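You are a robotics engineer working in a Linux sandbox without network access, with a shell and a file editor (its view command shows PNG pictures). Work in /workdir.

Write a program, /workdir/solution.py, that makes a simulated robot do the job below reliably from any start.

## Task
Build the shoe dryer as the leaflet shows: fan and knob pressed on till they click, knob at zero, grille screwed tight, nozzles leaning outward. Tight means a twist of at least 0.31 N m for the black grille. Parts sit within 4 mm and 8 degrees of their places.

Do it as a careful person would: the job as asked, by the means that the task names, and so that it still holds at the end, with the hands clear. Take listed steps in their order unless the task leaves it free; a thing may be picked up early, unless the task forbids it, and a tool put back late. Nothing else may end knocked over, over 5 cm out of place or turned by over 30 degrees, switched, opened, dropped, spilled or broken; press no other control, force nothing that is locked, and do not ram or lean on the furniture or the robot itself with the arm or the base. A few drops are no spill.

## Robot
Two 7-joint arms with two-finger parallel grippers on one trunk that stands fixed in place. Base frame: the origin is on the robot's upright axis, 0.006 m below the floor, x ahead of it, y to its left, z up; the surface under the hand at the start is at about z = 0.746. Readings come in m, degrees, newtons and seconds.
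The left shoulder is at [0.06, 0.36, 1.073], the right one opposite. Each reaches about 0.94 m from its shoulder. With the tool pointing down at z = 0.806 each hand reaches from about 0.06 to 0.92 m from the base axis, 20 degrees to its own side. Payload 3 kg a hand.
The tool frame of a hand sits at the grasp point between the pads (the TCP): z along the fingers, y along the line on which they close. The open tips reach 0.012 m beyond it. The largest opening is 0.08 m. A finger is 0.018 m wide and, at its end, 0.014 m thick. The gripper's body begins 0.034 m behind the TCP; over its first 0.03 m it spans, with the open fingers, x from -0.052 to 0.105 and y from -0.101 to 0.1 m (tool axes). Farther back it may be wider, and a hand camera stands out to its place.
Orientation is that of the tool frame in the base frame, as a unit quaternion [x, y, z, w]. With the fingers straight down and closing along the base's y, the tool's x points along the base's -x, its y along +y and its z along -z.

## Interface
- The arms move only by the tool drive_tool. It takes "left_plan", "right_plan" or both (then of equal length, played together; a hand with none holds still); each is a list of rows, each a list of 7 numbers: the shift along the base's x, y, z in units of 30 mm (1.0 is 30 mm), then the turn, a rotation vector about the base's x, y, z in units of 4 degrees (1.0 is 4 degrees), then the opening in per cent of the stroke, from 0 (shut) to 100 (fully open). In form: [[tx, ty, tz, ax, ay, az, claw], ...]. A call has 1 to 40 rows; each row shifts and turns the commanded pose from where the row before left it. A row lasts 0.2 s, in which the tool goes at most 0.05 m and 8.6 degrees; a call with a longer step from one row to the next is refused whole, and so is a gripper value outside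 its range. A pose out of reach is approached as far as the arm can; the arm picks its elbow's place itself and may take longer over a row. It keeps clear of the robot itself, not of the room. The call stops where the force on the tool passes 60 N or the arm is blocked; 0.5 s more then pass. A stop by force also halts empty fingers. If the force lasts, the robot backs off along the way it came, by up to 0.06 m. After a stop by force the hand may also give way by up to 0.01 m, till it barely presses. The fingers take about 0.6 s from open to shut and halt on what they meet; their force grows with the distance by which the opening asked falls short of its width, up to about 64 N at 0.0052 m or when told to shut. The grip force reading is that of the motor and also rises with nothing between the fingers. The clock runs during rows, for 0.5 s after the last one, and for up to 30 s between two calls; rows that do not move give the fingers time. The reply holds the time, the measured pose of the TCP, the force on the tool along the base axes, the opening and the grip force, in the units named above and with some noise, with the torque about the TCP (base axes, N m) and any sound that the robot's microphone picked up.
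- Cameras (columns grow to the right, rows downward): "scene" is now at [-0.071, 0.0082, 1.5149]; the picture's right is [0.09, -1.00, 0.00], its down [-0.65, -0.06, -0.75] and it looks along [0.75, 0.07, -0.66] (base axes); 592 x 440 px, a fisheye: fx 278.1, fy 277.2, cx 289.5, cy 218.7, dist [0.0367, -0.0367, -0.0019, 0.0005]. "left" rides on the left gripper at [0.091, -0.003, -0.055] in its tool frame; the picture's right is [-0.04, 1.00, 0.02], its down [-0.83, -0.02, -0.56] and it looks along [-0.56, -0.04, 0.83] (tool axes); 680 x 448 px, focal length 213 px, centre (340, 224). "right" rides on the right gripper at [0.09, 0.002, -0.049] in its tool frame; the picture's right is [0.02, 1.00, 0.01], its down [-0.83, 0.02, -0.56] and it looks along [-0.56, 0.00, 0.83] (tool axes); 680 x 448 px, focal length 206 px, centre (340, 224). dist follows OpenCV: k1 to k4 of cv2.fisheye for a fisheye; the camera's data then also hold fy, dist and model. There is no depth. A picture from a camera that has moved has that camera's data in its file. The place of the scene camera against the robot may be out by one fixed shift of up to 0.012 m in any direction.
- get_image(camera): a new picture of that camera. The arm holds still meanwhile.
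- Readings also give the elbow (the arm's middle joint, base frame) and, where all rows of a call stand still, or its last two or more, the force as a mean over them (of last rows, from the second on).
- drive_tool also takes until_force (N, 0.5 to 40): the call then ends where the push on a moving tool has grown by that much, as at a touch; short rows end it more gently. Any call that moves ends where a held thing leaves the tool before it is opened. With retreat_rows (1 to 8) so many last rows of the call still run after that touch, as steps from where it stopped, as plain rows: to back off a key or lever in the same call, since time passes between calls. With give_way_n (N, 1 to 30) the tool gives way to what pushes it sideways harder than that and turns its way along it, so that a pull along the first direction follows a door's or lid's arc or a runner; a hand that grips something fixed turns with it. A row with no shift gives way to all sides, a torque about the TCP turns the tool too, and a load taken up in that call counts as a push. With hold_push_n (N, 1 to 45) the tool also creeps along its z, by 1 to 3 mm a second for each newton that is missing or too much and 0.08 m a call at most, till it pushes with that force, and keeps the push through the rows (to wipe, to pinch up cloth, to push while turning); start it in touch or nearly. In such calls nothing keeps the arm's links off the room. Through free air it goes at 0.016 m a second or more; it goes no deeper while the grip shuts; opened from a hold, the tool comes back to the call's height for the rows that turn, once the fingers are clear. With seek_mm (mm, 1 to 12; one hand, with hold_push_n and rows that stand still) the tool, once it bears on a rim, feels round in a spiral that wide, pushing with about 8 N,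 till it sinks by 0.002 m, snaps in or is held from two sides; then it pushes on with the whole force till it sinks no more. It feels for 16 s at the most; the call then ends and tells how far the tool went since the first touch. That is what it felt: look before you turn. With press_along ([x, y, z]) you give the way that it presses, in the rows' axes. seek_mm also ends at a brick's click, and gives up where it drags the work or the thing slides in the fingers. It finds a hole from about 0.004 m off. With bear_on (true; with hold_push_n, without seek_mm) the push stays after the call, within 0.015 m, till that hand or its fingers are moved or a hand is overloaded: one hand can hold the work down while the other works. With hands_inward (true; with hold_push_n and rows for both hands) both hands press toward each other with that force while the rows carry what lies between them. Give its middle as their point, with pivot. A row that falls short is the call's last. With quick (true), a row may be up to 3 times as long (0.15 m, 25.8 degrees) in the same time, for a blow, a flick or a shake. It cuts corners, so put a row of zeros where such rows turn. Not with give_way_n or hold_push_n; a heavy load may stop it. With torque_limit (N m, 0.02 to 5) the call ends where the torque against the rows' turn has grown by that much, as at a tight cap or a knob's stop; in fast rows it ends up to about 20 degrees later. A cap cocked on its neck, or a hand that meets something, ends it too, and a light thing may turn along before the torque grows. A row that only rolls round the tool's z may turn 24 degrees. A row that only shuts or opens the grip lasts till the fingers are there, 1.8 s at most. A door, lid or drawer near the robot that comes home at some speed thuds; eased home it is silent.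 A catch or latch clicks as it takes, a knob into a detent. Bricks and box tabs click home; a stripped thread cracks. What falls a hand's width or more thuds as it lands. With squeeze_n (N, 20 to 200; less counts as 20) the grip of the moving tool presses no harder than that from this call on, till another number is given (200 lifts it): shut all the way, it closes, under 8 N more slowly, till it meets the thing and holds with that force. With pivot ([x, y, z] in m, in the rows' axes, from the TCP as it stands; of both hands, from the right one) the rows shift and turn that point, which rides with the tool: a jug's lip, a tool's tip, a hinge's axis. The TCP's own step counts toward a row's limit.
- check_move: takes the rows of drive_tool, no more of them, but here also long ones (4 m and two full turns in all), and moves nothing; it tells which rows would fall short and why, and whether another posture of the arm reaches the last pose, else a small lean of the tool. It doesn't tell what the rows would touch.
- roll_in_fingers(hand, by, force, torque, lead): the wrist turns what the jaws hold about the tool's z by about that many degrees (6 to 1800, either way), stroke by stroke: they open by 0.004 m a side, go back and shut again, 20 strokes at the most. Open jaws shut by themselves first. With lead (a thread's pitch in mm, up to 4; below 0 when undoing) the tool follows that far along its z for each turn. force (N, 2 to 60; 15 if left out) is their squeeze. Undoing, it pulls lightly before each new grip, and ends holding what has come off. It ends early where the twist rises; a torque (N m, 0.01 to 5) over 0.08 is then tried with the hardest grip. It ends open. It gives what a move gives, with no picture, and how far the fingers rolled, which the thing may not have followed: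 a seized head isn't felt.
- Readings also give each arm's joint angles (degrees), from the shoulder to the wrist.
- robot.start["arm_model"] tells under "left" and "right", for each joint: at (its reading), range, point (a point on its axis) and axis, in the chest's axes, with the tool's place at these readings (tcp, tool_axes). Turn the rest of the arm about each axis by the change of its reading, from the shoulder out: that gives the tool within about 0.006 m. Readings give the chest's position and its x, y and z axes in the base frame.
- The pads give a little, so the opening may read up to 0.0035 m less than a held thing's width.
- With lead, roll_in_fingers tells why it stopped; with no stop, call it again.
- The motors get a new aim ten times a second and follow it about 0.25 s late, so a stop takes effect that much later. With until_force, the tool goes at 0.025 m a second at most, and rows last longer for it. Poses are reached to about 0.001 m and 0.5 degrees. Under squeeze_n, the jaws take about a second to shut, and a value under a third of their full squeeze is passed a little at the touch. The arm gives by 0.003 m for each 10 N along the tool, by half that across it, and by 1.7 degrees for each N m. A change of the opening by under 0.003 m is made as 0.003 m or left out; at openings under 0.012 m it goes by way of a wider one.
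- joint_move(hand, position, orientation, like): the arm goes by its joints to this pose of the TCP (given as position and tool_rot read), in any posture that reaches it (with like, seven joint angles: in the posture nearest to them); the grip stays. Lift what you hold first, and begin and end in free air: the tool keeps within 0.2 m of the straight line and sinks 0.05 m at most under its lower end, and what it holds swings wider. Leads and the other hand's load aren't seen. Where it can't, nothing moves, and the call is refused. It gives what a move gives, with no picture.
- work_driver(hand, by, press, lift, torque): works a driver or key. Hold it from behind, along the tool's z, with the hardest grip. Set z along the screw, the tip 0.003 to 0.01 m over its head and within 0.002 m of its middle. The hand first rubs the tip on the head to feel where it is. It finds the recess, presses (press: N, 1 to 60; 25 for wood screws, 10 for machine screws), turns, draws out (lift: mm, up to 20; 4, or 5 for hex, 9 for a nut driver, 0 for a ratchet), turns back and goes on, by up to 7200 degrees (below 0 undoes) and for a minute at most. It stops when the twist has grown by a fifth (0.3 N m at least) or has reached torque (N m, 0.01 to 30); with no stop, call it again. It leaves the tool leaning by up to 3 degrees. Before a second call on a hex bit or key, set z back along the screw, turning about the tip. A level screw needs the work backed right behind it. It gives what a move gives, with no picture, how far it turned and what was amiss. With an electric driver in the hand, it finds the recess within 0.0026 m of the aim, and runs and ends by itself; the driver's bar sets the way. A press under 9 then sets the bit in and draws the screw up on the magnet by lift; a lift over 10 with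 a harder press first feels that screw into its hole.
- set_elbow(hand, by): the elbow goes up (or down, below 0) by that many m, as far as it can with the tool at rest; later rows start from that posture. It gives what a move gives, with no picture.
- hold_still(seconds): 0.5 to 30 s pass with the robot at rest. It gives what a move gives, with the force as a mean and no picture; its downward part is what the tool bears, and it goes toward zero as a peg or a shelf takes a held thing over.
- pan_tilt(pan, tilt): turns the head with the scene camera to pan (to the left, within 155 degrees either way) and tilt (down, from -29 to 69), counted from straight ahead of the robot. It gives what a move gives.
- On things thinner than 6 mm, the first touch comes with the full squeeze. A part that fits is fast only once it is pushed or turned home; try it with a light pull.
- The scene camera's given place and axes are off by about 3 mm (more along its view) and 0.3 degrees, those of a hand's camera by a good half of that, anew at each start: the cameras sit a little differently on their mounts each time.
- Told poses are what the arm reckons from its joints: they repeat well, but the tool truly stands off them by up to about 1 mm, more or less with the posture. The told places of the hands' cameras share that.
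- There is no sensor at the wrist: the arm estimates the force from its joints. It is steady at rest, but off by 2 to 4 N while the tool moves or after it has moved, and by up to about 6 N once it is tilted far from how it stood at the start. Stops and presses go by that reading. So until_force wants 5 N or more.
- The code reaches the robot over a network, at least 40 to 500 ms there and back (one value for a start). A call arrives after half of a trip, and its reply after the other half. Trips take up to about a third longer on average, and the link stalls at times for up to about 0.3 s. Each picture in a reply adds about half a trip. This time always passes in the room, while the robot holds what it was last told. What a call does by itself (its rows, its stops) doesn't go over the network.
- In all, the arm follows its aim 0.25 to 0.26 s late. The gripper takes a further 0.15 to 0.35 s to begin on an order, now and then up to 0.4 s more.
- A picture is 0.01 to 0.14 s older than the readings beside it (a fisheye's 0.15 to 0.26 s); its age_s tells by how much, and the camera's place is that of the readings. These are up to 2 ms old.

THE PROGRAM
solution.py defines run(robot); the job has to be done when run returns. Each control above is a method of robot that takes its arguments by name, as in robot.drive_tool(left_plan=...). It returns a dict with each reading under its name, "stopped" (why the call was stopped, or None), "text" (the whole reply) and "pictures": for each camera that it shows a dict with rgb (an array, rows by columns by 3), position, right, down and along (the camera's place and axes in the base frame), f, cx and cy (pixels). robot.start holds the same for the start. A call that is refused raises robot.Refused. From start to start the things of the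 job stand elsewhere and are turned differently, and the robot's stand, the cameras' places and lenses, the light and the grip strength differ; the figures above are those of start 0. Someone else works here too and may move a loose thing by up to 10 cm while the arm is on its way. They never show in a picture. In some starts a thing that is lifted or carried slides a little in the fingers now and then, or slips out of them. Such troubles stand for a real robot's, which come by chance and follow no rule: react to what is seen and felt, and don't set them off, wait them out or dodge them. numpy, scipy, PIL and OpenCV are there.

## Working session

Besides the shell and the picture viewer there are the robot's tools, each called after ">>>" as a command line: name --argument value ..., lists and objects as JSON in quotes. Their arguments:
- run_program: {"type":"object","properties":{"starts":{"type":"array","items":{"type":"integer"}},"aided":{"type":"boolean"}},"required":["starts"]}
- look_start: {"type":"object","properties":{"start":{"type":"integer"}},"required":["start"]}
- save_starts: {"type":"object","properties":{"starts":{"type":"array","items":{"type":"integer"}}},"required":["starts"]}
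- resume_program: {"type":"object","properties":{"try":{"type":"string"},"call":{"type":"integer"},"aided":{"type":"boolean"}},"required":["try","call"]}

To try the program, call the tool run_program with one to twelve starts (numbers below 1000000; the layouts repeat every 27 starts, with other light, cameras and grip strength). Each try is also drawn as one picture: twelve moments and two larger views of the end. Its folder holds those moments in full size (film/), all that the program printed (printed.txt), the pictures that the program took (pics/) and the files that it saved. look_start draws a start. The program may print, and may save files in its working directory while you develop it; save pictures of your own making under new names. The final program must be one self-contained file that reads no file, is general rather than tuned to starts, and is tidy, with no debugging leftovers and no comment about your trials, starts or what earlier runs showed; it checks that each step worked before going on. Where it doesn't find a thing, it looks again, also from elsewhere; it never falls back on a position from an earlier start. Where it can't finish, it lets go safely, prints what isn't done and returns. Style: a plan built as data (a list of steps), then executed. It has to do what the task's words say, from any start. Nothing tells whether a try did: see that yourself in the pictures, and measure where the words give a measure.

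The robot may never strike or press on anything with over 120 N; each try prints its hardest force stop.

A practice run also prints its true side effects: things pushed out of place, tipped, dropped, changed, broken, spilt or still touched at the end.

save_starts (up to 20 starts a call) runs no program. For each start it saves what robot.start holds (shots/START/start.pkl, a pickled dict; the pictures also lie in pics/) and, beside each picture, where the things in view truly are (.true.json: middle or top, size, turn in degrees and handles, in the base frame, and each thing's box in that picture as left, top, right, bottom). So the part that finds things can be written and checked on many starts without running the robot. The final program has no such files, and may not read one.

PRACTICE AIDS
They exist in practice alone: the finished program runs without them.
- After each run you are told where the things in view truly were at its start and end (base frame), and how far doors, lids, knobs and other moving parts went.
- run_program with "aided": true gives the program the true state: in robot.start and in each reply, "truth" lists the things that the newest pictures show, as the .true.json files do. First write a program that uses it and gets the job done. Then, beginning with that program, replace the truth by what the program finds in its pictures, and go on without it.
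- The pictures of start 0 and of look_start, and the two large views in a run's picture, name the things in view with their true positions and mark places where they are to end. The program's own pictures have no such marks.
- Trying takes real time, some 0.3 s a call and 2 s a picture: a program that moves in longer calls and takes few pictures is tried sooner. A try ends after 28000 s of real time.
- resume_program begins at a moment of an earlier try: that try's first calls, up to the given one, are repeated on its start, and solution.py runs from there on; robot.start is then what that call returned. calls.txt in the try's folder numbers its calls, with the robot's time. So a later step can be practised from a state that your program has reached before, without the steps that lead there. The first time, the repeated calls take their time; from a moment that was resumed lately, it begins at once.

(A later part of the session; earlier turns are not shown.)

View /workdir/view/b.png

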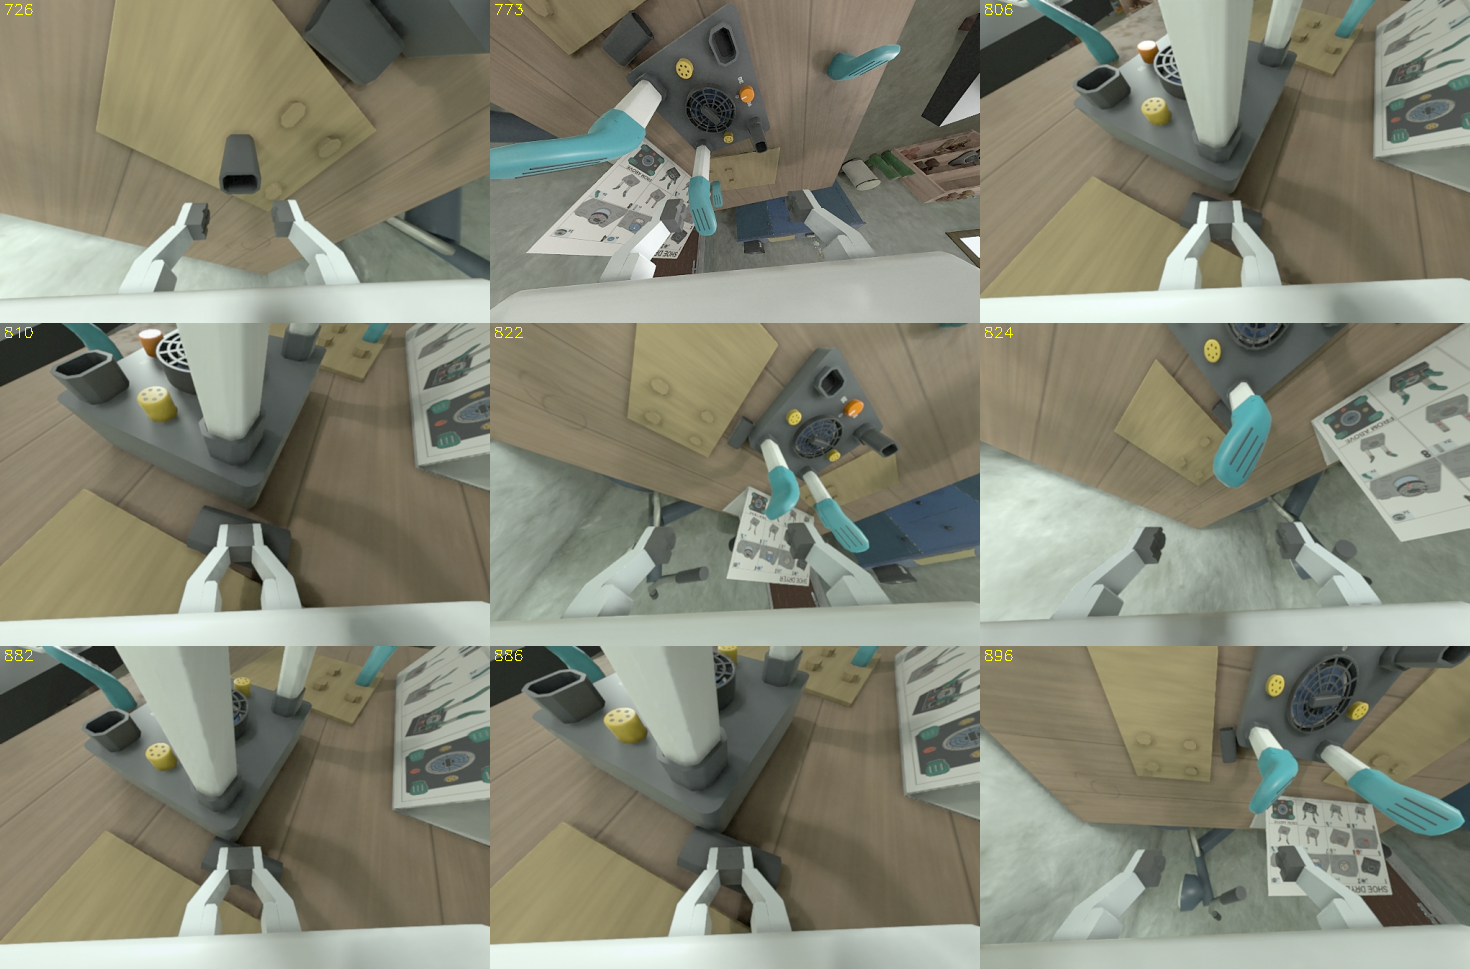

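```bash
cd /workdir; md5sum solution.py runs/093_start297/solution.py runs/093_start321/solution.py; grep -c "left the fingers" runs/093_start*/printed.txt; tail -qn1 runs/093_start*/printed.txt | sort | uniq -c
```

```text
994f2d131c992ecea86e3ce4b41157c4  solution.py
994f2d131c992ecea86e3ce4b41157c4  runs/093_start297/solution.py
994f2d131c992ecea86e3ce4b41157c4  runs/093_start321/solution.py
runs/093_start297/printed.txt:0
runs/093_start299/printed.txt:1
runs/093_start301/printed.txt:0
runs/093_start304/printed.txt:2
runs/093_start306/printed.txt:1
runs/093_start310/printed.txt:0
runs/093_start313/printed.txt:1
runs/093_start315/printed.txt:0
runs/093_start318/printed.txt:0
runs/093_start321/printed.txt:1
      1 Not done: second short duct, first low nozzle, second low nozzle
      9 The shoe dryer is built.
```

View /workdir/runs/093_start321/film.png

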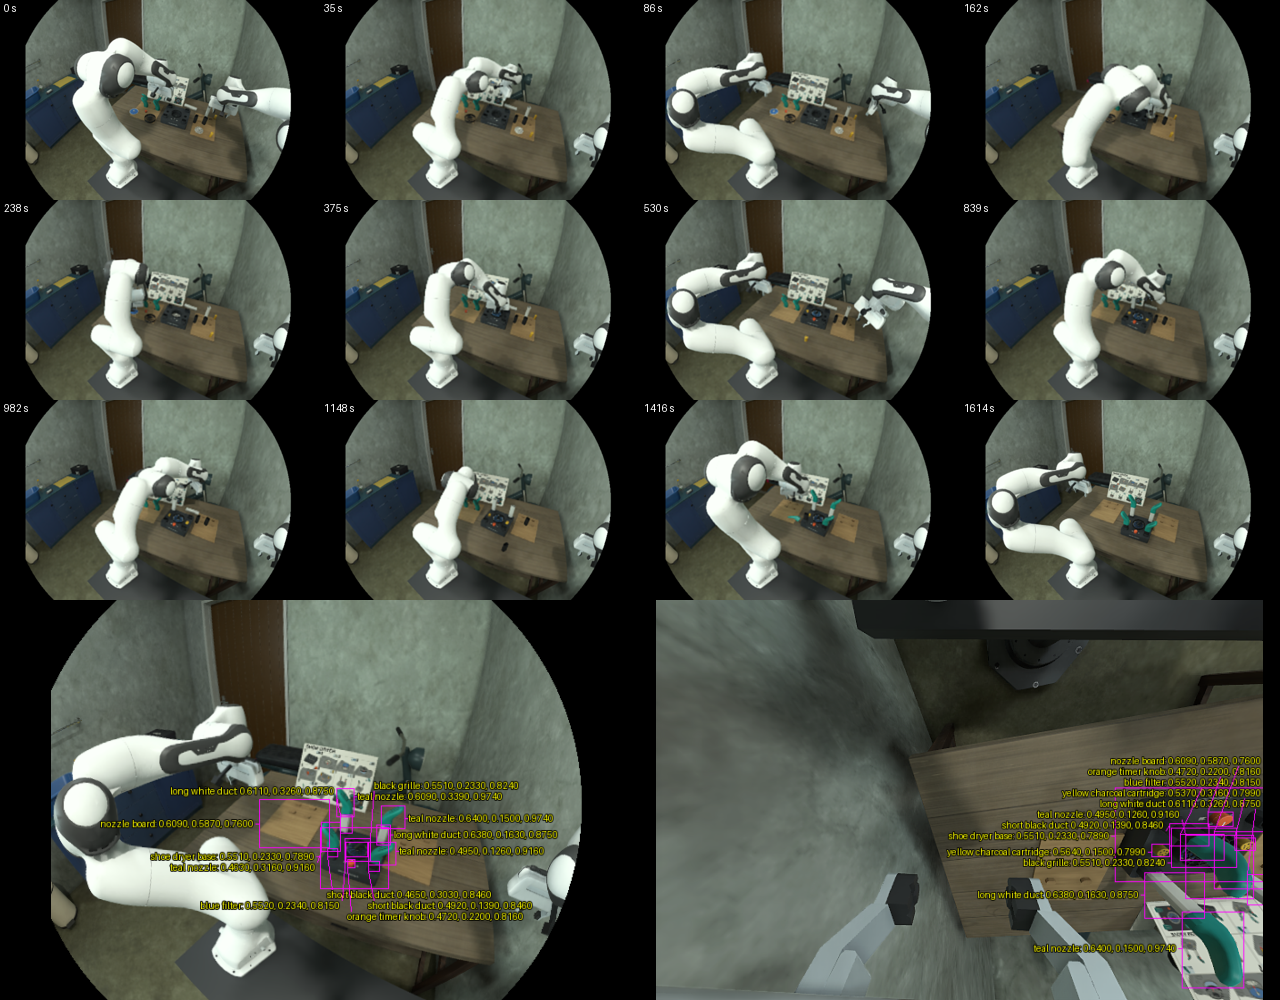

